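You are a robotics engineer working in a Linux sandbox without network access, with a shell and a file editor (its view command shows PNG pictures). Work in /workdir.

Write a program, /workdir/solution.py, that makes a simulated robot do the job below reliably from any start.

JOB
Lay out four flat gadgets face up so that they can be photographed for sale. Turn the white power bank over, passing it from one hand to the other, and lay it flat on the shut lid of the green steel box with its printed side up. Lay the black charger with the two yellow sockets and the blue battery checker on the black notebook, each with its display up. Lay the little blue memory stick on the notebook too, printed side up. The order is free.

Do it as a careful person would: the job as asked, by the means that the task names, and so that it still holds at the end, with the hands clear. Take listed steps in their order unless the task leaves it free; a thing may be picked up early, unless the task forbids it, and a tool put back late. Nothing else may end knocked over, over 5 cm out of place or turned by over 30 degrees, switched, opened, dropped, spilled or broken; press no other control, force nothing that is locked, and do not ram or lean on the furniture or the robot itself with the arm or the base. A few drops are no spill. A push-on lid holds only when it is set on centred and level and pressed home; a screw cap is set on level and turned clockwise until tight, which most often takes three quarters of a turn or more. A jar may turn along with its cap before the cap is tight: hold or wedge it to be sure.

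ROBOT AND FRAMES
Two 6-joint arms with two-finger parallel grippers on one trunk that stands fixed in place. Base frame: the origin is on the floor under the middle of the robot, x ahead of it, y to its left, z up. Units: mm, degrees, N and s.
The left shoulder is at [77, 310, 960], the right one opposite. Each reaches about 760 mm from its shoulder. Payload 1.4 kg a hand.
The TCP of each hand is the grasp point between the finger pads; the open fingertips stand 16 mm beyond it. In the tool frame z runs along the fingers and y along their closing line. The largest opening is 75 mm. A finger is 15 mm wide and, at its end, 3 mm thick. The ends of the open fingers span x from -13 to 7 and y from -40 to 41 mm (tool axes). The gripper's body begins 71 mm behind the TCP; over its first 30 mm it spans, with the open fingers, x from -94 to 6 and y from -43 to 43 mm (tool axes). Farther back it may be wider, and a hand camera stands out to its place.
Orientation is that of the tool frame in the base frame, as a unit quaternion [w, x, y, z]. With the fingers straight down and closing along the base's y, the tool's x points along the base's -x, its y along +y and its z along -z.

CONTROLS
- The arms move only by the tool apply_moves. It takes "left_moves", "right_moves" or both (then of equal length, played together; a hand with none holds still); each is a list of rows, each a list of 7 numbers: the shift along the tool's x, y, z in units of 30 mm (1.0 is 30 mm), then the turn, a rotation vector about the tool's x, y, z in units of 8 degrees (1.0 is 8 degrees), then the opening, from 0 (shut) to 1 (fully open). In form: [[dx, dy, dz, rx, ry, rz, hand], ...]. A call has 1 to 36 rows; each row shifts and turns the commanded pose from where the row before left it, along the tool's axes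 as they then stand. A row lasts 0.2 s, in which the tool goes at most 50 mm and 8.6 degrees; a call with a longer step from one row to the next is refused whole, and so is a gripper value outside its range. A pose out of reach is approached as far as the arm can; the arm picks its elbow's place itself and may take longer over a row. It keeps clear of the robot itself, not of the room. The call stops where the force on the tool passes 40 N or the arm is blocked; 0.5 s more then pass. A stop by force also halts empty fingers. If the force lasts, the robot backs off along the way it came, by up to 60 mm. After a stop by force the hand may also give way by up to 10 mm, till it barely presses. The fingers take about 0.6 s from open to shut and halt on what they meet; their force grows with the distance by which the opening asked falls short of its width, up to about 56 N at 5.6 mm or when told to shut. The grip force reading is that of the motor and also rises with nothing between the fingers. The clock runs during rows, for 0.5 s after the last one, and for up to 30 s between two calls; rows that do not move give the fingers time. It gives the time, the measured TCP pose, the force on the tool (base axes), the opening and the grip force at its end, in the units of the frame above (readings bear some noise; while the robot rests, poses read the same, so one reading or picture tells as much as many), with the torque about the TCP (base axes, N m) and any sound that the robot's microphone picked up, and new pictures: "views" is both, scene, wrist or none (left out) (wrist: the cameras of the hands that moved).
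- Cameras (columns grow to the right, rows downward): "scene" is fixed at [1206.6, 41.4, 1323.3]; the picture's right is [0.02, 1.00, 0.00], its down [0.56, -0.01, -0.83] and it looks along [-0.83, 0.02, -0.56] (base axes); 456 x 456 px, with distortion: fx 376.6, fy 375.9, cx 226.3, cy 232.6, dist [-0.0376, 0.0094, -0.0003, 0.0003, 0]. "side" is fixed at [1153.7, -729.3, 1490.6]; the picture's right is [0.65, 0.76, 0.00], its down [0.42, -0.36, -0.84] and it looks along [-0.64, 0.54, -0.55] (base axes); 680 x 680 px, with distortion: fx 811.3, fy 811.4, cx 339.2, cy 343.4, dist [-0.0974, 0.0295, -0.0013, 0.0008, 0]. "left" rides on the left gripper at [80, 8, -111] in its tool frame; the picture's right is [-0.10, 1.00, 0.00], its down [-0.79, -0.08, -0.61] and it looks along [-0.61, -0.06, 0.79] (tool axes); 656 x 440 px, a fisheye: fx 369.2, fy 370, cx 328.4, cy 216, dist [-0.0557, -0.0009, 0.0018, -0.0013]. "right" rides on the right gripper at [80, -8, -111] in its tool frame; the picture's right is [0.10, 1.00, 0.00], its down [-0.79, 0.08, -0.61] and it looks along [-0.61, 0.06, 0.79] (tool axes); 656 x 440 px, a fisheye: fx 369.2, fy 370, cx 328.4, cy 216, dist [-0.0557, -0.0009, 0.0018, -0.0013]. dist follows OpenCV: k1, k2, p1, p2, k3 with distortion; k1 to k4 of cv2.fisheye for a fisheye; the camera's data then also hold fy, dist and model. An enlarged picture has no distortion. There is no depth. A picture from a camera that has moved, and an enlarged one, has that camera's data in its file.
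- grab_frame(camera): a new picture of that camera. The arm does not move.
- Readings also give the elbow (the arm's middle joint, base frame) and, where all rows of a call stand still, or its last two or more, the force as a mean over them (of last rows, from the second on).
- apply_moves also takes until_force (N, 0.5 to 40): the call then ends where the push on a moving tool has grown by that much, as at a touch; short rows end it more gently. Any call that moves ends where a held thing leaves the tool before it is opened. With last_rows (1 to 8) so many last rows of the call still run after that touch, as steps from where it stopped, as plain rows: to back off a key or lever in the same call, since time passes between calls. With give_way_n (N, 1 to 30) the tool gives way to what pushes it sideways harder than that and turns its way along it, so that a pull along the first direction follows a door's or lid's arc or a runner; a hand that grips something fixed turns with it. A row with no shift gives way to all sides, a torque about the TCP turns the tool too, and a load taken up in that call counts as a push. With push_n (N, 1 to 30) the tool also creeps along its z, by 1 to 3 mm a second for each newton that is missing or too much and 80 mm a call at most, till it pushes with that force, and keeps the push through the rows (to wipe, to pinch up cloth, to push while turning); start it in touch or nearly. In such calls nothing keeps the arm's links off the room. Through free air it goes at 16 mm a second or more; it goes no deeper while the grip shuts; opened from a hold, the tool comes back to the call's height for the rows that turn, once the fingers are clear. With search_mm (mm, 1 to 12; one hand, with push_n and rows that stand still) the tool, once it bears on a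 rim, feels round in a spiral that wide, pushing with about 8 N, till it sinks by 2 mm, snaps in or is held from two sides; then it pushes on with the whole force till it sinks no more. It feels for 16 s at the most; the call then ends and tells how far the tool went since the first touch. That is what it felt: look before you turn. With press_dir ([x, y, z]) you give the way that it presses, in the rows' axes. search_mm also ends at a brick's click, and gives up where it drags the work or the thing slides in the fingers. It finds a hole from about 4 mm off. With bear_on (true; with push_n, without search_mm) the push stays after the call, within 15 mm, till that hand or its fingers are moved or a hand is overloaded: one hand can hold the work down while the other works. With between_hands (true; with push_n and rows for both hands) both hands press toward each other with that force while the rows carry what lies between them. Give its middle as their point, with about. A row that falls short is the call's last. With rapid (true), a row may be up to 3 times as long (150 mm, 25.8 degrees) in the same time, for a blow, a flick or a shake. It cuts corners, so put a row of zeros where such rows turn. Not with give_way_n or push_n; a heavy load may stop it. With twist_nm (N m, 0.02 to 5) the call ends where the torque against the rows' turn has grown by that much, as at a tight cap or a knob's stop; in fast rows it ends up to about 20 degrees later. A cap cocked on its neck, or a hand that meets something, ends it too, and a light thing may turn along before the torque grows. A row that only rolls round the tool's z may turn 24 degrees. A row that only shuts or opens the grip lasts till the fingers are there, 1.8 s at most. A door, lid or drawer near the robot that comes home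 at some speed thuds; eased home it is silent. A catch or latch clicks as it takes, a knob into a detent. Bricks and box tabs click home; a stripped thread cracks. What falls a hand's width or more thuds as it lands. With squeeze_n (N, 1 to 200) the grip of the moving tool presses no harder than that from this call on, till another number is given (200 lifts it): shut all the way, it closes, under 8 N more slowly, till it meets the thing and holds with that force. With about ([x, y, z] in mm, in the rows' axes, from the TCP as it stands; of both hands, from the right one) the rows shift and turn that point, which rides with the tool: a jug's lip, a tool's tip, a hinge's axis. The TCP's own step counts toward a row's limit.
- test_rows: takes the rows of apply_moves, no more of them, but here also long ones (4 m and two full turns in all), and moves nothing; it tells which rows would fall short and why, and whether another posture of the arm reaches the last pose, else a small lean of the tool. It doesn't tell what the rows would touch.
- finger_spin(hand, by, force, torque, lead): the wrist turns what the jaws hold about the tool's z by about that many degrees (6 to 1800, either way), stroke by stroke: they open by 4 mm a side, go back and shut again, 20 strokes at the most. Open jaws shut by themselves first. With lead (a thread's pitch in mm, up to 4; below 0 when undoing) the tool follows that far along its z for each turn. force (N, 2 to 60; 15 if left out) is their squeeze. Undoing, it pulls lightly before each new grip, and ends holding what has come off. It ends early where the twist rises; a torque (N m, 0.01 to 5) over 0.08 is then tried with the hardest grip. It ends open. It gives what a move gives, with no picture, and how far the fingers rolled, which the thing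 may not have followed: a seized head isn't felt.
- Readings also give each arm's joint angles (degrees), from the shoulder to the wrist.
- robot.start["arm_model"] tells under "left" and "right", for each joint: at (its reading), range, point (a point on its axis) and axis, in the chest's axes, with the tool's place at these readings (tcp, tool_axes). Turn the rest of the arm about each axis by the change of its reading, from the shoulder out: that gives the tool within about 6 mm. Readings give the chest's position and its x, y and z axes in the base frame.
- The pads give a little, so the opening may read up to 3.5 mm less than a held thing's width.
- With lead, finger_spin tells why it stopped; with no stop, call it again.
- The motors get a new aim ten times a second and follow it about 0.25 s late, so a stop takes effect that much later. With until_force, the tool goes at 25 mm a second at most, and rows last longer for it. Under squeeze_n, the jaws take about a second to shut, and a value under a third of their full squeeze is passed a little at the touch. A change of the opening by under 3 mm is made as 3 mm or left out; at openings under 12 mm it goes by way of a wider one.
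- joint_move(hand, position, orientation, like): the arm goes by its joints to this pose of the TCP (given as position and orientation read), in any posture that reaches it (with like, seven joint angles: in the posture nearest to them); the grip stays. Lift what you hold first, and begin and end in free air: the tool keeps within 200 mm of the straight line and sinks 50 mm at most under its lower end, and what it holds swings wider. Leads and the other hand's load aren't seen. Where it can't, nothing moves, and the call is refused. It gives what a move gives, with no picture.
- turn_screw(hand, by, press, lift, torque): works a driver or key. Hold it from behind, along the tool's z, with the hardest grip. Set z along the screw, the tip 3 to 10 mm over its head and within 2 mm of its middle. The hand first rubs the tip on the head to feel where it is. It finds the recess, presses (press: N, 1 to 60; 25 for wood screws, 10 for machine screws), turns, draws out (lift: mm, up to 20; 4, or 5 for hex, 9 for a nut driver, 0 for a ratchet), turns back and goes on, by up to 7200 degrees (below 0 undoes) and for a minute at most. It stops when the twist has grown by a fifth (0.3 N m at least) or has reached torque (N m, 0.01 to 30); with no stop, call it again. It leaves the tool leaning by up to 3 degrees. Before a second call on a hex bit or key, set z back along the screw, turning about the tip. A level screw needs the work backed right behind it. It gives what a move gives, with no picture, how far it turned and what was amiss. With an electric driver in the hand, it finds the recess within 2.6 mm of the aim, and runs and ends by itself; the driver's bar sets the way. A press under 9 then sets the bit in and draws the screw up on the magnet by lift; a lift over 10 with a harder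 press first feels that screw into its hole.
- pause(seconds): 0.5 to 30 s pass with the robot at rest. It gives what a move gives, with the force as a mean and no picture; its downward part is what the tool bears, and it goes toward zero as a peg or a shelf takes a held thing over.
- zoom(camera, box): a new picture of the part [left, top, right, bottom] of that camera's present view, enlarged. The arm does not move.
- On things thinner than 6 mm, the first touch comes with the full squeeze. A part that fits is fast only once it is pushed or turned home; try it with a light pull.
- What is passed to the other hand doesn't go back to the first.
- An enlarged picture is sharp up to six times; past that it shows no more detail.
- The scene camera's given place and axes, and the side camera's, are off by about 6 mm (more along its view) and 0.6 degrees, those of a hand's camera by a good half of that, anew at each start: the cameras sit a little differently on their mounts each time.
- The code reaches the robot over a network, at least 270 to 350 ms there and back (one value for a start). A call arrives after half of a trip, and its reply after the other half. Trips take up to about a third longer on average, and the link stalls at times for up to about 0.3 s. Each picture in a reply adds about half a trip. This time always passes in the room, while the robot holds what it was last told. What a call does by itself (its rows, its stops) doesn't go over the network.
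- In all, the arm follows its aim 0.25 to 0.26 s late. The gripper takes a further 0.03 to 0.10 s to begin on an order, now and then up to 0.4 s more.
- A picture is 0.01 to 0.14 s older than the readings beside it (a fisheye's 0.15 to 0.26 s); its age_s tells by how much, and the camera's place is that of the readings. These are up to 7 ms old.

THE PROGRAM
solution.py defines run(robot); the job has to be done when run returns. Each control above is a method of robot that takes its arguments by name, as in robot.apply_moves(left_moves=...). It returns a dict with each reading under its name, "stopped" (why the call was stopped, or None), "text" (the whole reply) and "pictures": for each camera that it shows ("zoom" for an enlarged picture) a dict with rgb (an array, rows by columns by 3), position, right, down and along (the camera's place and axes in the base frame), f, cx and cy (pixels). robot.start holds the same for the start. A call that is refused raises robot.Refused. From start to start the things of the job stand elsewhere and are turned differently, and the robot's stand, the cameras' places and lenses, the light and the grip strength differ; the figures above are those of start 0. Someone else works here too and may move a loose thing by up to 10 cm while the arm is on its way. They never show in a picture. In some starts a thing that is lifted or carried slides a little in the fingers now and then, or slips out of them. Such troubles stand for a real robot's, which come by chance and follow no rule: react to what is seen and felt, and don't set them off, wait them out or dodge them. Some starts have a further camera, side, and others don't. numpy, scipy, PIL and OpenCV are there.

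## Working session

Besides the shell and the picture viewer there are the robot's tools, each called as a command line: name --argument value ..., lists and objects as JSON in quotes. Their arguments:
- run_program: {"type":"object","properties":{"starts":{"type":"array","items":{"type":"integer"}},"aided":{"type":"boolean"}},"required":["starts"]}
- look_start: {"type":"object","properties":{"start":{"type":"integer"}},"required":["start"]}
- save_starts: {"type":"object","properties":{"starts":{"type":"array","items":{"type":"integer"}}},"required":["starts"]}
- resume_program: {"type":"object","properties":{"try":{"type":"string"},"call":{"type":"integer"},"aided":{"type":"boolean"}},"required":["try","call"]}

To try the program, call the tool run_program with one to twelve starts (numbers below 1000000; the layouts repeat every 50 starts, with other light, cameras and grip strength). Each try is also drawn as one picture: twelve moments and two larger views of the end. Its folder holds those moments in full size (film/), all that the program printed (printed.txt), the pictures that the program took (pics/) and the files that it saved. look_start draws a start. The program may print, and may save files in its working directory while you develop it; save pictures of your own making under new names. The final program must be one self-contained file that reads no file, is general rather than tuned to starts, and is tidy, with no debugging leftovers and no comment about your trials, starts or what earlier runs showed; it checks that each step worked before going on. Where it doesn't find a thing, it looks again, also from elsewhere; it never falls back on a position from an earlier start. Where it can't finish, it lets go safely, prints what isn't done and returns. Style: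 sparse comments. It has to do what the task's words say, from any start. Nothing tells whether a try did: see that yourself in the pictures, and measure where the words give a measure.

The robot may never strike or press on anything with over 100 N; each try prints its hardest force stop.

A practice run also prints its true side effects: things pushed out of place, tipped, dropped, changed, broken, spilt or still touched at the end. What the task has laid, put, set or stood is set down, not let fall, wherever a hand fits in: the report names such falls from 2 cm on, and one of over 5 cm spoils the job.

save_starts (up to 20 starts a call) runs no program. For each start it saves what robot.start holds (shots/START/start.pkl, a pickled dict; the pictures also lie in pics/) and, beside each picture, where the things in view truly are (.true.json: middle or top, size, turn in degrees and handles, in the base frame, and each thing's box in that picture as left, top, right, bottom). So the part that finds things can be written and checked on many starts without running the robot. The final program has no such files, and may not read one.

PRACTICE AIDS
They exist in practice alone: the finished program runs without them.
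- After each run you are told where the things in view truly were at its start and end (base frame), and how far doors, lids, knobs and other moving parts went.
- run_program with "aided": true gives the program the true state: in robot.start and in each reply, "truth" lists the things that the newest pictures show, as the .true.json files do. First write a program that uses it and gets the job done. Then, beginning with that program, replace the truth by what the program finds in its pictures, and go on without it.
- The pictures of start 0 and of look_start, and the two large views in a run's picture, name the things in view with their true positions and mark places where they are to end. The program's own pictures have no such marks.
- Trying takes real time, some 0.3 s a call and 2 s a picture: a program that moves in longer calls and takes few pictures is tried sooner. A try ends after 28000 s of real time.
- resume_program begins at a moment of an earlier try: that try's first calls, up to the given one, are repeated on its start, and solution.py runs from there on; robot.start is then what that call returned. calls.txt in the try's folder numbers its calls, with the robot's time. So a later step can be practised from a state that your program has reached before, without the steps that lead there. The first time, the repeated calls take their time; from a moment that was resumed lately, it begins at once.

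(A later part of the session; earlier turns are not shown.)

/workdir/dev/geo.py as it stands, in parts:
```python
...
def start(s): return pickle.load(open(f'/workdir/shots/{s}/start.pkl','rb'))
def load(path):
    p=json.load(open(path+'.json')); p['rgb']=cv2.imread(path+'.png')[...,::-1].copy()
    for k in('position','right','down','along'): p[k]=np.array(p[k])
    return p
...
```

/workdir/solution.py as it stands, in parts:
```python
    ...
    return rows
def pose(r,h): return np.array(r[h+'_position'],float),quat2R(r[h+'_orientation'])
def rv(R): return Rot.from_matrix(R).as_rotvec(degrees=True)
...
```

View /workdir/v/a.png

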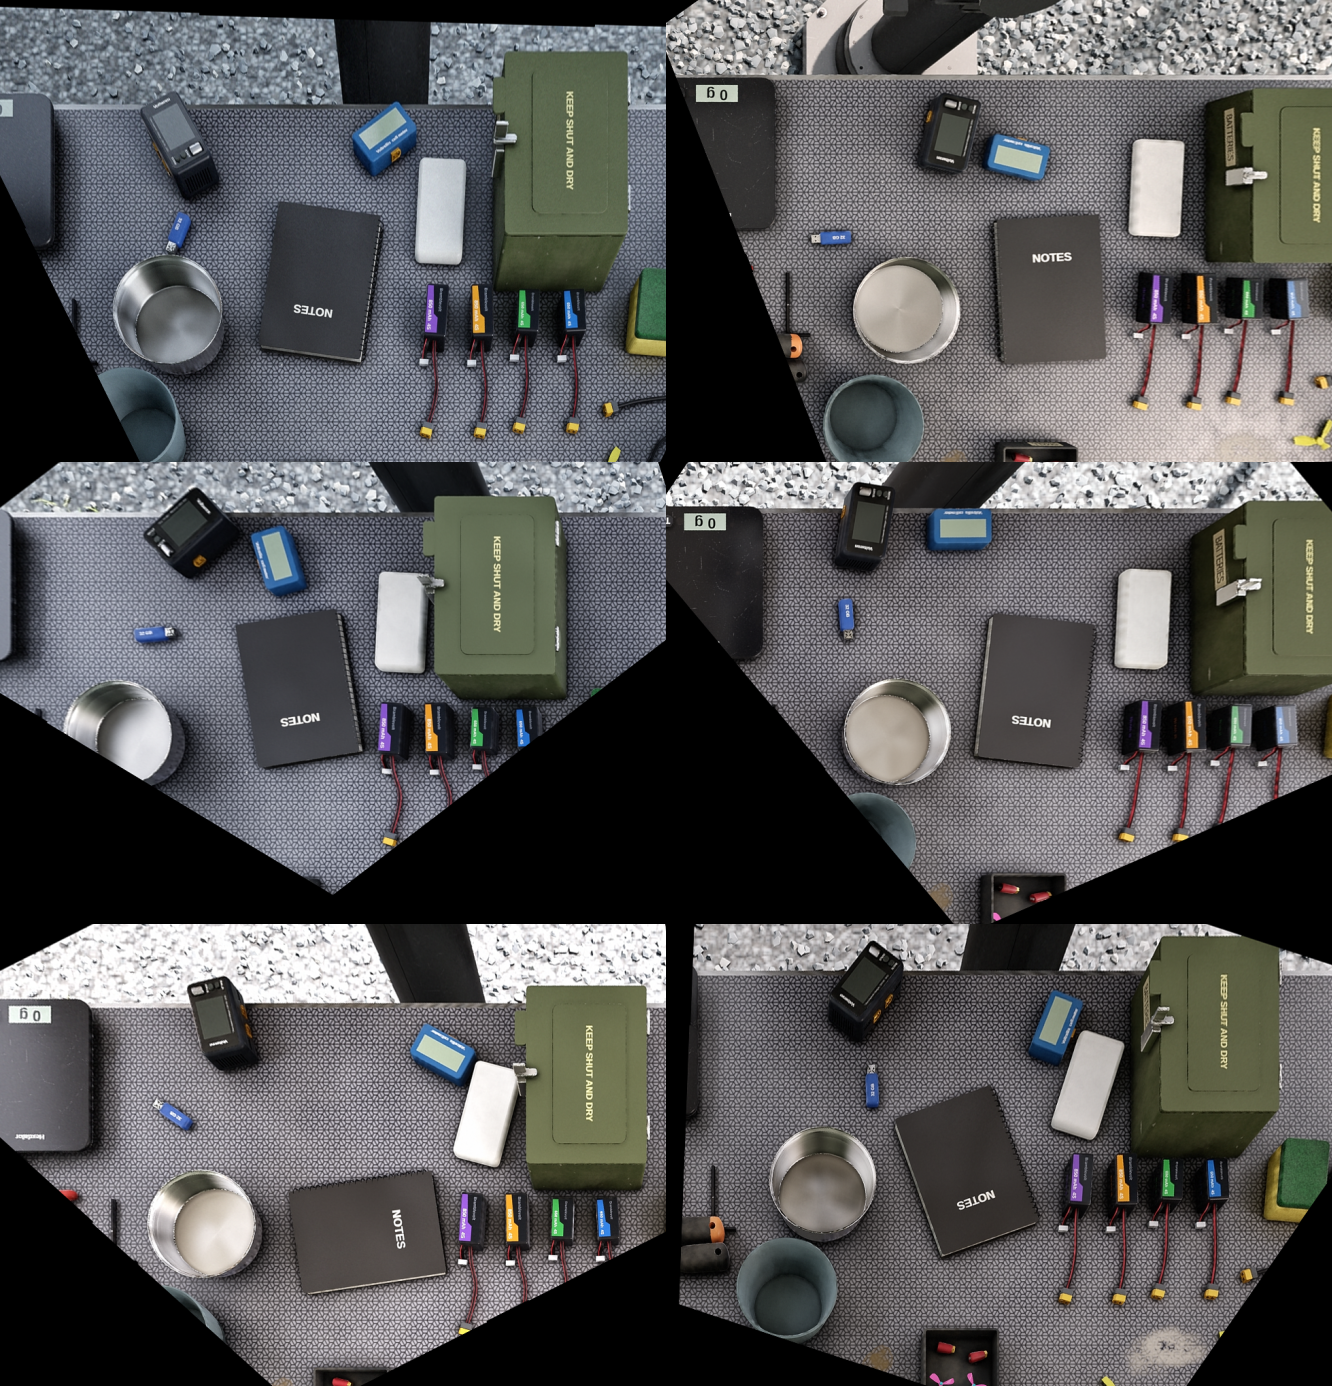

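```bash
mkdir -p /workdir/src && cd /workdir/src && cat > a_geom.py <<'E'
"""Lays three gadgets on the notebook and turns the power bank over onto the box lid."""
import itertools
from dataclasses import dataclass, replace

import cv2
import numpy as np
from scipy.ndimage import map_coordinates
from scipy.spatial.transform import Rotation

TABLE = 720.0
UP = np.array([0.0, 0.0, 1.0])
SIDE = {"left": 1, "right": -1}


# ---------------------------------------------------------------- geometry

def turn(vector):
    return Rotation.from_rotvec(np.asarray(vector, float), degrees=True).as_matrix()


def turn_vector(R):
    return Rotation.from_matrix(R).as_rotvec(degrees=True)


def about(axis, degrees):
    c, s = np.cos(np.radians(degrees)), np.sin(np.radians(degrees))
    i, j = (axis + 1) % 3, (axis + 2) % 3
    R = np.zeros(np.shape(degrees) + (3, 3))
    R[..., axis, axis] = 1
    R[..., i, i], R[..., i, j], R[..., j, i], R[..., j, j] = c, -s, s, c
    return R


def frame(R=np.eye(3), p=(0, 0, 0)):
    R, p = np.asarray(R), np.asarray(p)
    T = np.zeros(np.broadcast_shapes(R.shape[:-2], p.shape[:-1]) + (4, 4))
    T[..., :3, :3], T[..., :3, 3], T[..., 3, 3] = R, p, 1
    return T


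def stack(*parts):
    return np.stack(np.broadcast_arrays(*parts), -1).astype(float)


def flat(x, y, z, yaw):
    return frame(about(2, yaw), stack(x, y, z))


def yaw_of(T):
    return np.degrees(np.arctan2(T[..., 1, 0], T[..., 0, 0]))


def place(T, points):
    return points @ np.swapaxes(T[..., :3, :3], -1, -2) + T[..., None, :3, 3]


def shifted(T, by):
    return frame(T[..., :3, :3], T[..., :3, 3] + by)


def tool_frame(p, azimuth, tilt):
    """Fingers down, leaning out by tilt toward azimuth."""
    return frame(about(2, azimuth) @ about(1, 180 - np.asarray(tilt)), p)


def grid(*axes):
    return np.stack(np.meshgrid(*axes, indexing="ij"), -1).reshape(-1, len(axes)).astype(float)


def spread(half, step):
    n = int(half / step + 1e-6)
    return np.arange(-n, n + 1) * step


def distance(A, B):
    return np.linalg.norm(A[..., :3, 3] - B[..., :3, 3], axis=-1)


inv = np.linalg.inv


# ---------------------------------------------------------------- arm model

WRIST = np.array([44.0, 0.0, 166.3])
FLANGE = about(1, 90)
UPPER_ARM, FOREARM, FOREARM_BEND, PALM, SHOULDER = 264.0, 252.2, 13.76, 74.0, 20.0
JOINT_LOW = np.array([-140, -88, FOREARM_BEND, -88, -88, -118])
JOINT_HIGH = np.array([140, 118, 175, 88, 88, 118])


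def arm_root(hand):
    return np.array([60.0, 300.0 * SIDE[hand], 960.0])


def joints_of(hand, T):
    R = T[..., :3, :3]
    w = T[..., :3, 3] - R @ WRIST - arm_root(hand)
    swing = np.degrees(np.arctan2(w[..., 1], w[..., 0]))
    M = about(2, -swing) @ R @ FLANGE.T
    pitch = np.arctan2(-M[..., 2, 0], M[..., 0, 0])
    out = np.hypot(w[..., 0], w[..., 1]) - SHOULDER - PALM * np.cos(pitch)
    rise = w[..., 2] + PALM * np.sin(pitch)
    cosine = (out ** 2 + rise ** 2 - UPPER_ARM ** 2 - FOREARM ** 2) / (2 * UPPER_ARM * FOREARM)
    bend = np.arccos(np.clip(cosine, -1, 1))
    lift = np.degrees(np.arctan2(out, rise) - np.arctan2(FOREARM * np.sin(bend), UPPER_ARM + FOREARM * np.cos(bend)))
    elbow = np.degrees(bend) + FOREARM_BEND
    return stack(swing, lift, elbow, np.degrees(pitch) + 90 - lift - elbow,
                 np.degrees(np.arcsin(np.clip(M[..., 1, 0], -1, 1))),
                 np.degrees(np.arctan2(-M[..., 1, 2], M[..., 1, 1])))


def tool_of(hand, q):
    swing, lift, elbow, wrist, yaw, roll = np.moveaxis(q, -1, 0)
    angles = np.radians(stack(lift, lift + elbow - FOREARM_BEND, lift + elbow + wrist))
    lengths = np.array([UPPER_ARM, FOREARM, PALM])
    w = stack(SHOULDER + np.sin(angles) @ lengths, 0, np.cos(angles) @ lengths)
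    R = about(2, swing) @ about(1, lift + elbow + wrist - 90) @ about(2, yaw) @ about(0, roll) @ FLANGE
    return frame(R, arm_root(hand) + (about(2, swing) @ w[..., None])[..., 0] + R @ WRIST)


def joint_room(hand, T):
    """Degrees left to the nearest joint limit; a stretched elbow counts as one."""
    q = joints_of(hand, T)
    return np.minimum((q - JOINT_LOW) * [1, 1, 0.4, 1, 1, 1] - [0, 0, 1, 0, 0, 0], JOINT_HIGH - q).min(-1)


def read_pose(reply, hand):
    w, x, y, z = reply[hand + "_orientation"]
    return frame(Rotation.from_quat([x, y, z, w]).as_matrix(), reply[hand + "_position"])


def rows_between(poses, grip):
    steps = inv(poses[:-1]) @ poses[1:]
    return np.c_[steps[:, :3, 3] / 30, turn_vector(steps[:, :3, :3]) / 8, np.full(len(steps), grip)].tolist()


def line(A, B, step=30.0, angle=6.0):
    rotation = turn_vector(A[:3, :3].T @ B[:3, :3])
    n = int(np.ceil(max(distance(A, B) / step, np.linalg.norm(rotation) / angle, 1)))
    s = np.linspace(0, 1, n + 1)[:, None]
    return frame(A[:3, :3] @ turn(s * rotation), A[:3, 3] + s * (B[:3, 3] - A[:3, 3]))
E
cd /workdir; python - <<'E'
import sys; sys.path[:0]=['src','dev']
from a_geom import *
from geo import start
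np.set_printoptions(precision=2,suppress=True,linewidth=200)
for s in range(8):
    r=start(s)
    for h in SIDE:
        T=read_pose(r,h); q=joints_of(h,T); print(s,h,q,r[h+'_joint angles'],np.abs(tool_of(h,q)-T).max().round(5),r['chest position'],r[h+'_orientation'])
E
cp src/a_geom.py solution.py; cat >> solution.py <<'E'
import pickle
def run(robot):
    r=robot.start; log=[]
    cmd={h:read_pose(r,h) for h in SIDE}
    def go(tg):
        nonlocal r
        rows={h+'_moves':rows_between(line(cmd[h],tg[h]),1) for h in SIDE}
        n=max(map(len,rows.values()))
        for k in rows: rows[k]+=[[0,0,0,0,0,0,1]]*(n-len(rows[k]))
        r=robot.apply_moves(**rows); cmd.update(tg)
        log.append({h:(joints_of(h,cmd[h]),joints_of(h,read_pose(r,h)),r[h+'_joint angles'],r[h+'_force']) for h in SIDE})
    for P,az,t in (([420,120,850],0,20),([330,250,900],20,5)):
        base={h:tool_frame(np.array(P)*[1,SIDE[h],1],az*SIDE[h],t) for h in SIDE}
        go(base); q={h:joints_of(h,base[h]) for h in SIDE}
        for d in [2,1.7,1.4,1.1,.8,.5,.2,-.1,-.5,-1,-2,-1.7,-1.4,-1.1,-.8,-.5,-.2,.1,.5,1,2,2]:
            go({h:tool_of(h,q[h]+d*np.array([1,1,1,2,2,2])) for h in SIDE})
    pickle.dump(log,open('log.pkl','wb'))
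E
```

```text
0 left [31.31 25.1  85.04 69.19  0.67 31.09] [-31.3, 25.1, 0.0, 85.0, 69.3, 90.6, -31.1] 0.0 [-0.2, 0.0, 960.1] [0.002, -0.002, 1.0, 0.008]
0 right [24.75  4.69 95.76 79.17 -0.3  24.75] [24.8, 4.6, 0.0, 95.8, 79.1, 90.3, 24.8] 0.0 [-0.2, 0.0, 960.1] [0.004, 0.0, 1.0, -0.001]
1 left [-25.98   7.17  90.07  82.7    0.41 -25.86] [25.9, 7.1, 0.0, 90.1, 82.7, 90.3, 25.8] 0.0 [-0.0, 0.2, 959.8] [0.002, 0.001, 1.0, 0.003]
1 right [22.63 23.62 87.4  68.95  0.36 22.63] [22.7, 23.6, 0.0, 87.4, 69.0, 89.7, 22.7] 0.0 [-0.0, 0.2, 959.8] [-0.001, 0.0, 1.0, 0.003]
2 left [-35.2   22.75  80.82  75.97   0.33 -35.08] [35.2, 22.8, 0.0, 80.8, 75.9, 90.3, 35.0] 0.0 [0.1, 0.1, 959.9] [0.005, 0.001, 1.0, 0.0]
2 right [20.75 20.47 91.75 67.55 -0.34 20.63] [20.7, 20.5, 0.0, 91.7, 67.6, 90.3, 20.7] 0.0 [0.1, 0.1, 959.9] [0.003, -0.001, 1.0, -0.002]
3 left [-17.12  26.28  83.43  70.14   0.29 -17.12] [17.2, 26.3, 0.0, 83.4, 70.2, 90.4, 17.2] 0.0 [-0.3, 0.1, 960.1] [0.002, 0.0, 1.0, 0.002]
3 right [30.3  14.45 90.44 74.88  0.4  30.41] [30.3, 14.4, 0.0, 90.5, 74.8, 89.6, 30.4] 0.0 [-0.3, 0.1, 960.1] [0.0, 0.001, 1.0, 0.004]
4 left [-33.24  19.23  84.06  76.26   0.15 -33.12] [33.3, 19.2, 0.0, 84.0, 76.3, 90.2, 33.1] 0.0 [-0.0, -0.1, 960.1] [0.004, 0.001, 1.0, -0.001]
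4 right [28.79 11.81 85.72 82.38 -0.31 28.56] [28.8, 11.7, 0.0, 85.8, 82.3, 90.3, 28.6] 0.0 [-0.0, -0.1, 960.1] [0.002, -0.002, 1.0, -0.002]
5 left [21.94  6.27 97.97 75.8   0.51 21.83] [-21.9, 6.2, 0.0, 98.1, 75.7, 90.6, -21.8] 0.0 [-0.0, 0.0, 960.0] [-0.002, -0.001, 1.0, 0.004]
5 right [12.57  8.18 96.95 74.57  0.29 12.57] [12.5, 8.2, 0.0, 97.0, 74.5, 89.6, 12.5] 0.0 [-0.0, 0.0, 960.0] [0.002, 0.0, 1.0, 0.003]
6 left [-34.62  21.92  84.71  73.47   0.35 -34.39] [34.6, 21.9, 0.0, 84.7, 73.4, 90.3, 34.4] 0.0 [0.2, 0.0, 960.0] [0.001, 0.002, 1.0, 0.003]
6 right [28.3  11.27 84.64 83.84 -0.26 28.18] [28.3, 11.1, 0.0, 84.8, 83.7, 90.2, 28.2] 0.0 [0.2, 0.0, 960.0] [0.003, -0.001, 1.0, -0.001]
7 left [-32.77  18.36  83.1   78.13  -0.42 -32.54] [32.8, 18.4, 0.0, 83.2, 78.1, 89.6, 32.6] 0.0 [0.1, 0.1, 959.9] [0.001, 0.002, 1.0, -0.005]
7 right [25.02  5.73 93.36 81.02  0.3  25.13] [25.1, 5.7, 0.0, 93.4, 81.0, 89.8, 25.2] 0.0 [0.1, 0.1, 959.9] [-0.002, 0.001, 1.0, 0.002]
```

run_program --starts '[0,3,5]'

```text
start 0: the program ran to its end; ended at 50 s after 46 calls; force stops 0; side effects: none; picture: runs/006_start0/film.png
truly, at the start (base frame, mm): power bank middle [479.0, 92.0, 728.0], turned 87.0 degrees; battery box lid middle [469.0, 248.0, 792.0], turned to -0.0 degrees (shut 0.0, open 105.0); black dual charger middle [397.0, -281.0, 736.0], turned 29.0 degrees; notebook middle [583.0, -80.0, 726.0], turned -98.0 degrees; blue battery checker middle [376.0, 11.0, 729.0], turned 127.0 degrees; usb stick middle [508.0, -292.0, 724.0], turned -22.0 degrees; dual charger current roller middle [424.0, -251.0, 751.0], turned to -0.0 degrees (shut 0.0, open 360.0); dual charger power inlet middle [400.0, -246.0, 734.0], slid to -0.0 (shut 0.0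, open 0.0); dual charger start key middle [433.0, -268.0, 753.0], slid to -0.0 (shut 0.0, open 2.0); dual charger store key middle [437.0, -276.0, 753.0], slid to -0.0 (shut 0.0, open 2.0); dual charger left socket middle [399.0, -314.0, 734.0], slid to -0.0 (shut 0.0, open 0.0); lid middle [635.0, 630.0, 930.0], turned -90.0 degrees; dual charger right socket middle [423.0, -300.0, 734.0], slid to -0.0 (shut 0.0, open 0.0); mug middle [635.0, 510.0, 767.0], turned 30.0 degrees; green steel battery box middle [470.0, 244.0, 757.0], turned 0.0 degrees; water bottle middle [635.0, 630.0, 826.0], turned -90.0 degrees
truly, at the end (base frame, mm): power bank middle [479.0, 92.0, 728.0], turned 87.0 degrees; battery box lid middle [469.0, 248.0, 792.0], turned to -0.0 degrees (shut 0.0, open 105.0); black dual charger middle [397.0, -281.0, 736.0], turned 29.0 degrees; notebook middle [583.0, -80.0, 726.0], turned -98.0 degrees; blue battery checker middle [376.0, 11.0, 729.0], turned 127.0 degrees; usb stick middle [508.0, -292.0, 724.0], turned -22.0 degrees; dual charger power inlet middle [400.0, -246.0, 734.0], slid to -0.0 (shut 0.0, open 0.0); dual charger current roller middle [424.0, -251.0, 751.0], turned to -0.0 degrees (shut 0.0, open 360.0); dual charger start key middle [433.0, -268.0, 753.0], slid to -0.0 (shut 0.0, open 2.0); dual charger store key middle [437.0, -276.0, 753.0], slid to -0.0 (shut 0.0, open 2.0); dual charger left socket middle [399.0, -314.0, 734.0], slid to -0.0 (shut 0.0, open 0.0); dual charger right socket middle [423.0, -300.0, 734.0], slid to -0.0 (shut 0.0, open 0.0); battery box catch middle [470.0, 167.0, 799.0], turned to 0.0 degrees (shut 0.0, open 90.0); green steel battery box middle [470.0, 244.0, 757.0], turned 0.0 degrees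; battery checker socket middle [396.0, 25.0, 729.0], slid to -0.0 (shut 0.0, open 0.0); blue flight battery middle [651.0, 278.0, 733.0], turned 3.0 degrees
truly, parts that move: battery box lid turns from 0 (shut) to 105 (open) degrees: -0 at the start, -0 to -0 on the way, -0 at the end; dual charger current roller turns from 0 (shut) to 360 (open) degrees: -0 at the start, -0 to -0 on the way, -0 at the end; dual charger power inlet slides from 0 (shut) to 0 (open) mm: -0 at the start, -0 to -0 on the way, -0 at the end; dual charger start key slides from 0 (shut) to 2 (open) mm: -0 at the start, -0 to -0 on the way, -0 at the end; dual charger store key slides from 0 (shut) to 2 (open) mm: -0 at the start, -0 to -0 on the way, -0 at the end; dual charger left socket slides from 0 (shut) to 0 (open) mm: -0 at the start, -0 to -0 on the way, -0 at the end; dual charger right socket slides from 0 (shut) to 0 (open) mm: -0 at the start, -0 to -0 on the way, -0 at the end; battery box catch turns from 0 (shut) to 90 (open) degrees: 0 at the start, 0 to 0 on the way, 0 at the end

start 3: the program ran to its end; ended at 50 s after 46 calls; force stops 0; side effects: none; picture: runs/006_start3/film.png
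truly, at the start (base frame, mm): power bank middle [429.0, 142.0, 728.0], turned 87.0 degrees; battery box lid middle [419.0, 298.0, 792.0], turned to -0.0 degrees (shut 0.0, open 105.0); black dual charger middle [353.0, -165.0, 736.0], turned 167.0 degrees; notebook middle [577.0, -16.0, 726.0], turned 93.0 degrees; blue battery checker middle [385.0, -64.0, 729.0], turned -104.0 degrees; usb stick middle [502.0, -332.0, 724.0], turned -87.0 degrees; battery box catch middle [420.0, 217.0, 799.0], turned to 0.0 degrees (shut 0.0, open 90.0); dual charger store key middle [319.0, -142.0, 753.0], slid to -0.0 (shut 0.0, open 2.0); dual charger start key middle [317.0, -151.0, 753.0], slid to -0.0 (shut 0.0, open 2.0); green steel battery box middle [420.0, 294.0, 757.0], turned 0.0 degrees; dual charger current roller middle [313.0, -170.0, 751.0], turned to -0.0 degrees (shut 0.0, open 360.0); dual charger right socket middle [346.0, -133.0, 734.0], slid to -0.0 (shut 0.0, open 0.0); dual charger left socket middle [374.0, -140.0, 734.0], slid to -0.0 (shut 0.0, open 0.0); battery checker socket middle [361.0, -58.0, 729.0], slid to -0.0 (shut 0.0, open 0.0); orange flight battery middle [601.0, 198.0, 733.0], turned 1.0 degrees; purple flight battery middle [601.0, 132.0, 733.0], turned -4.0 degrees
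truly, at the end (base frame, mm): power bank middle [429.0, 142.0, 728.0], turned 87.0 degrees; battery box lid middle [419.0, 298.0, 792.0], turned to -0.0 degrees (shut 0.0, open 105.0); black dual charger middle [353.0, -165.0, 736.0], turned 167.0 degrees; notebook middle [577.0, -16.0, 726.0], turned 93.0 degrees; blue battery checker middle [385.0, -64.0, 729.0], turned -104.0 degrees; usb stick middle [502.0, -332.0, 724.0], turned -87.0 degrees; dual charger current roller middle [313.0, -170.0, 751.0], turned to -0.0 degrees (shut 0.0, open 360.0); battery box catch middle [420.0, 217.0, 799.0], turned to 0.0 degrees (shut 0.0, open 90.0); dual charger start key middle [317.0, -151.0, 753.0], slid to -0.0 (shut 0.0, open 2.0); dual charger power inlet middle [327.0, -189.0, 734.0], slid to -0.0 (shut 0.0, open 0.0); dual charger store key middle [319.0, -142.0, 753.0], slid to -0.0 (shut 0.0, open 2.0); green steel battery box middle [420.0, 294.0, 757.0], turned 0.0 degrees; dual charger right socket middle [346.0, -133.0, 734.0], slid to -0.0 (shut 0.0, open 0.0); dual charger left socket middle [374.0, -140.0, 734.0], slid to -0.0 (shut 0.0, open 0.0); battery checker socket middle [361.0, -58.0, 729.0], slid to -0.0 (shut 0.0, open 0.0); kitchen scale middle [380.0, -500.0, 729.0], turned -90.0 degrees
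truly, parts that move: battery box lid turns from 0 (shut) to 105 (open) degrees: -0 at the start, -0 to -0 on the way, -0 at the end; battery box catch turns from 0 (shut) to 90 (open) degrees: 0 at the start, 0 to 0 on the way, 0 at the end; dual charger store key slides from 0 (shut) to 2 (open) mm: -0 at the start, -0 to -0 on the way, -0 at the end; dual charger start key slides from 0 (shut) to 2 (open) mm: -0 at the start, -0 to -0 on the way, -0 at the end; dual charger current roller turns from 0 (shut) to 360 (open) degrees: -0 at the start, -0 to -0 on the way, -0 at the end; dual charger right socket slides from 0 (shut) to 0 (open) mm: -0 at the start, -0 to -0 on the way, -0 at the end; dual charger left socket slides from 0 (shut) to 0 (open) mm: -0 at the start, -0 to -0 on the way, -0 at the end; battery checker socket slides from 0 (shut) to 0 (open) mm: -0 at the start, -0 to -0 on the way, -0 at the end

start 5: the program ran to its end; ended at 54 s after 46 calls; force stops 0; side effects: none; picture: runs/006_start5/film.png
truly, at the start (base frame, mm): power bank middle [379.0, 42.0, 728.0], turned 87.0 degrees; battery box lid middle [369.0, 198.0, 792.0], turned to -0.0 degrees (shut 0.0, open 105.0); black dual charger middle [257.0, -255.0, 736.0], turned -48.0 degrees; notebook middle [476.0, -105.0, 726.0], turned -81.0 degrees; blue battery checker middle [291.0, -136.0, 729.0], turned 16.0 degrees; usb stick middle [394.0, -320.0, 724.0], turned 95.0 degrees; dual charger current roller middle [293.0, -274.0, 751.0], turned to -0.0 degrees (shut 0.0, open 360.0); dual charger start key middle [278.0, -287.0, 753.0], slid to -0.0 (shut 0.0, open 2.0); dual charger store key middle [271.0, -293.0, 753.0], slid to -0.0 (shut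 0.0, open 2.0); dual charger power inlet middle [292.0, -250.0, 734.0], slid to -0.0 (shut 0.0, open 0.0); battery checker socket middle [298.0, -160.0, 729.0], slid to -0.0 (shut 0.0, open 0.0); mug middle [535.0, 460.0, 767.0], turned 30.0 degrees; green steel battery box middle [370.0, 194.0, 757.0], turned 0.0 degrees; water bottle middle [535.0, 580.0, 826.0], turned -90.0 degrees; sponge middle [535.0, 350.0, 736.0]; battery box catch middle [370.0, 117.0, 799.0], turned to 0.0 degrees (shut 0.0, open 90.0)
truly, at the end (base frame, mm): power bank middle [379.0, 42.0, 728.0], turned 87.0 degrees; battery box lid middle [369.0, 198.0, 792.0], turned to -0.0 degrees (shut 0.0, open 105.0); black dual charger middle [257.0, -255.0, 736.0], turned -48.0 degrees; notebook middle [476.0, -105.0, 726.0], turned -81.0 degrees; blue battery checker middle [291.0, -136.0, 729.0], turned 16.0 degrees; usb stick middle [394.0, -320.0, 724.0], turned 95.0 degrees; dual charger current roller middle [293.0, -274.0, 751.0], turned to -0.0 degrees (shut 0.0, open 360.0); dual charger start key middle [278.0, -287.0, 753.0], slid to -0.0 (shut 0.0, open 2.0); dual charger store key middle [271.0, -293.0, 753.0], slid to -0.0 (shut 0.0, open 2.0); dual charger power inlet middle [292.0, -250.0, 734.0], slid to -0.0 (shut 0.0, open 0.0); green steel battery box middle [370.0, 194.0, 757.0], turned 0.0 degrees; battery checker socket middle [298.0, -160.0, 729.0], slid to -0.0 (shut 0.0, open 0.0); battery box catch middle [370.0, 117.0, 799.0], turned to 0.0 degrees (shut 0.0, open 90.0); blue flight battery middle [551.0, 228.0, 733.0], turned 3.0 degrees; sponge middle [535.0, 350.0, 736.0]; green flight battery middle [551.0, 162.0, 733.0], turned -2.0 degrees
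truly, parts that move: battery box lid turns from 0 (shut) to 105 (open) degrees: -0 at the start, -0 to -0 on the way, -0 at the end; dual charger current roller turns from 0 (shut) to 360 (open) degrees: -0 at the start, -0 to -0 on the way, -0 at the end; dual charger start key slides from 0 (shut) to 2 (open) mm: -0 at the start, -0 to -0 on the way, -0 at the end; dual charger store key slides from 0 (shut) to 2 (open) mm: -0 at the start, -0 to -0 on the way, -0 at the end; dual charger power inlet slides from 0 (shut) to 0 (open) mm: -0 at the start, -0 to -0 on the way, -0 at the end; battery checker socket slides from 0 (shut) to 0 (open) mm: -0 at the start, -0 to -0 on the way, -0 at the end; battery box catch turns from 0 (shut) to 90 (open) degrees: 0 at the start, 0 to 0 on the way, 0 at the end
```

```bash
cd /workdir; python - <<'E'
import pickle,numpy as np
np.set_printoptions(precision=2,suppress=True,linewidth=200)
L=pickle.load(open('runs/006_start0/log.pkl','rb'))
for l in L[:23]: print(l['right'][1]-l['right'][0],l['left'][1]-l['left'][0],l['right'][3])
for s in (0,3,5):
    L=pickle.load(open(f'runs/006_start{s}/log.pkl','rb'))
    for h in('left','right'):
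      for o in(0,23):
        e=np.array([l[h][1]-l[h][0] for l in L[o:o+23]]); dn=e[8:11].mean(0); up=e[18:21].mean(0)
        print(s,h,'f',(dn-up)/2,'b',(dn+up)/2)
E
```

```text
[-0.2  -0.46 -0.09  0.65  0.48  0.  ] [-0.06 -0.41  0.24  0.4  -0.47 -0.15] [-2.7, -2.3, 0.5]
[-0.2  -0.49 -0.88  0.06 -0.35 -0.14] [-0.31 -0.57 -0.53 -0.19 -0.77 -0.33] [0.6, -0.7, -0.1]
[-0.05 -0.2  -0.37  0.55  0.09  0.18] [-0.19 -0.28 -0.29  0.3  -0.11 -0.23] [3.5, 2.3, 1.1]
[ 0.08  0.02 -0.05  0.22  0.36  0.18] [-0.09 -0.06  0.09  0.37  0.07 -0.05] [0.8, 1.4, -1.3]
[0.2  0.39 0.1  0.6  0.32 0.52] [0.08 0.25 0.13 0.61 0.13 0.31] [-0.4, -0.3, -1.2]
[0.24 0.69 0.16 0.2  0.28 0.24] [0.09 0.53 0.16 0.6  0.07 0.05] [-2.7, -0.6, -0.9]
[ 0.09  0.72 -0.15  0.16  0.49  0.24] [0.18 0.75 0.35 0.11 0.12 0.26] [6.0, 4.6, -1.4]
[ 0.12  0.87 -0.01  0.31  0.31  0.29] [ 0.31  0.82 -0.09  0.33  0.05  0.6 ] [4.4, 3.7, -1.3]
[0.29 0.78 0.26 0.25 0.17 0.57] [ 0.21  0.86 -0.07  0.46  0.13  0.23] [-1.0, 0.5, -3.3]
[0.24 0.88 0.07 0.53 0.12 0.44] [0.33 0.78 0.23 0.34 0.06 0.38] [1.4, 2.0, -1.3]
[0.23 0.88 0.15 0.5  0.2  0.47] [ 0.31  0.76  0.11  0.53 -0.08  0.44] [-2.2, -0.1, -1.6]
[0.44 0.89 0.05 0.69 0.07 0.59] [ 0.1   0.73 -0.07  0.66  0.21  0.18] [4.2, 2.2, -2.0]
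[ 0.22  0.5  -0.16  0.02 -0.36  0.1 ] [-0.05  0.31 -0.28  0.17 -0.28 -0.14] [4.5, 2.0, 0.2]
[ 0.04  0.25 -0.44  0.05 -0.51 -0.08] [-0.31  0.12 -0.54 -0.03 -0.2  -0.46] [6.5, 2.9, 0.4]
[ 0.03 -0.02 -0.35 -0.25 -0.6  -0.09] [-0.33 -0.12 -0.56 -0.04 -0.42 -0.63] [3.2, 2.0, 0.2]
[-0.1  -0.29 -0.27 -0.2  -0.34 -0.12] [-0.27 -0.47  0.02 -0.26 -0.37 -0.46] [0.6, -0.3, 2.3]
[-0.1  -0.55 -0.36 -0.13 -0.42 -0.23] [-0.18 -0.61 -0.15 -0.06 -0.2  -0.49] [0.4, 0.7, 2.1]
[-0.02 -0.76  0.13 -0.66 -0.52 -0.15] [-0.17 -0.5  -0.38  0.07 -0.32 -0.55] [1.0, 0.0, 1.3]
[-0.12 -0.67 -0.12 -0.17 -0.48 -0.2 ] [-0.16 -0.68 -0.41 -0.17 -0.53 -0.13] [-1.4, -1.0, 0.9]
[-0.14 -0.64 -0.19 -0.4  -0.53 -0.39] [-0.18 -0.53 -0.65  0.04 -0.49 -0.21] [1.4, 0.1, 1.2]
[-0.08 -0.39 -0.64 -0.13 -0.49 -0.07] [-0.06 -0.47 -0.45 -0.25 -0.55 -0.4 ] [3.1, 0.5, 0.7]
[-0.18 -0.09 -0.89 -0.07 -0.34 -0.11] [-0.08 -0.75 -0.19 -0.2  -0.65 -0.11] [4.5, 1.4, 0.1]
[-0.17 -0.14 -0.64 -0.1  -0.4   0.02] [-0.07 -0.77 -0.14 -0.23 -0.65 -0.1 ] [1.0, -0.1, 0.8]
0 left f [0.21 0.68 0.3  0.29 0.28 0.3 ] b [ 0.07  0.12 -0.21  0.16 -0.24  0.05]
0 left f [0.24 0.56 0.19 0.27 0.4  0.35] b [ 0.02  0.02 -0.02  0.17 -0.18  0.15]
0 right f [0.19 0.71 0.24 0.33 0.33 0.36] b [ 0.07  0.14 -0.08  0.1  -0.17  0.14]
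0 right f [0.21 0.5  0.38 0.31 0.38 0.28] b [-0.11  0.02  0.12 -0.02  0.05  0.02]
3 left f [0.23 0.64 0.34 0.34 0.35 0.37] b [-0.08  0.38 -0.41  0.31  0.11 -0.06]
3 left f [-0.    0.46  0.28  0.4   0.41  0.07] b [ 0.06  0.08 -0.17  0.25  0.1   0.05]
3 right f [0.03 0.56 0.32 0.38 0.38 0.09] b [ 0.04  0.03  0.14 -0.12 -0.04  0.  ]
3 right f [0.09 0.55 0.27 0.25 0.41 0.15] b [ 0.13 -0.13  0.33 -0.08  0.03  0.06]
5 left f [0.1  0.71 0.06 0.29 0.24 0.38] b [ 0.14  0.03  0.25 -0.01 -0.19  0.17]
5 left f [0.25 0.44 0.43 0.19 0.3  0.47] b [-0.03  0.05  0.05  0.02  0.06  0.01]
5 right f [0.11 0.66 0.19 0.43 0.36 0.21] b [-0.02  0.08  0.23 -0.01  0.03 -0.1 ]
5 right f [0.1  0.53 0.16 0.34 0.34 0.13] b [-0.02  0.02 -0.01  0.12  0.06 -0.  ]
```

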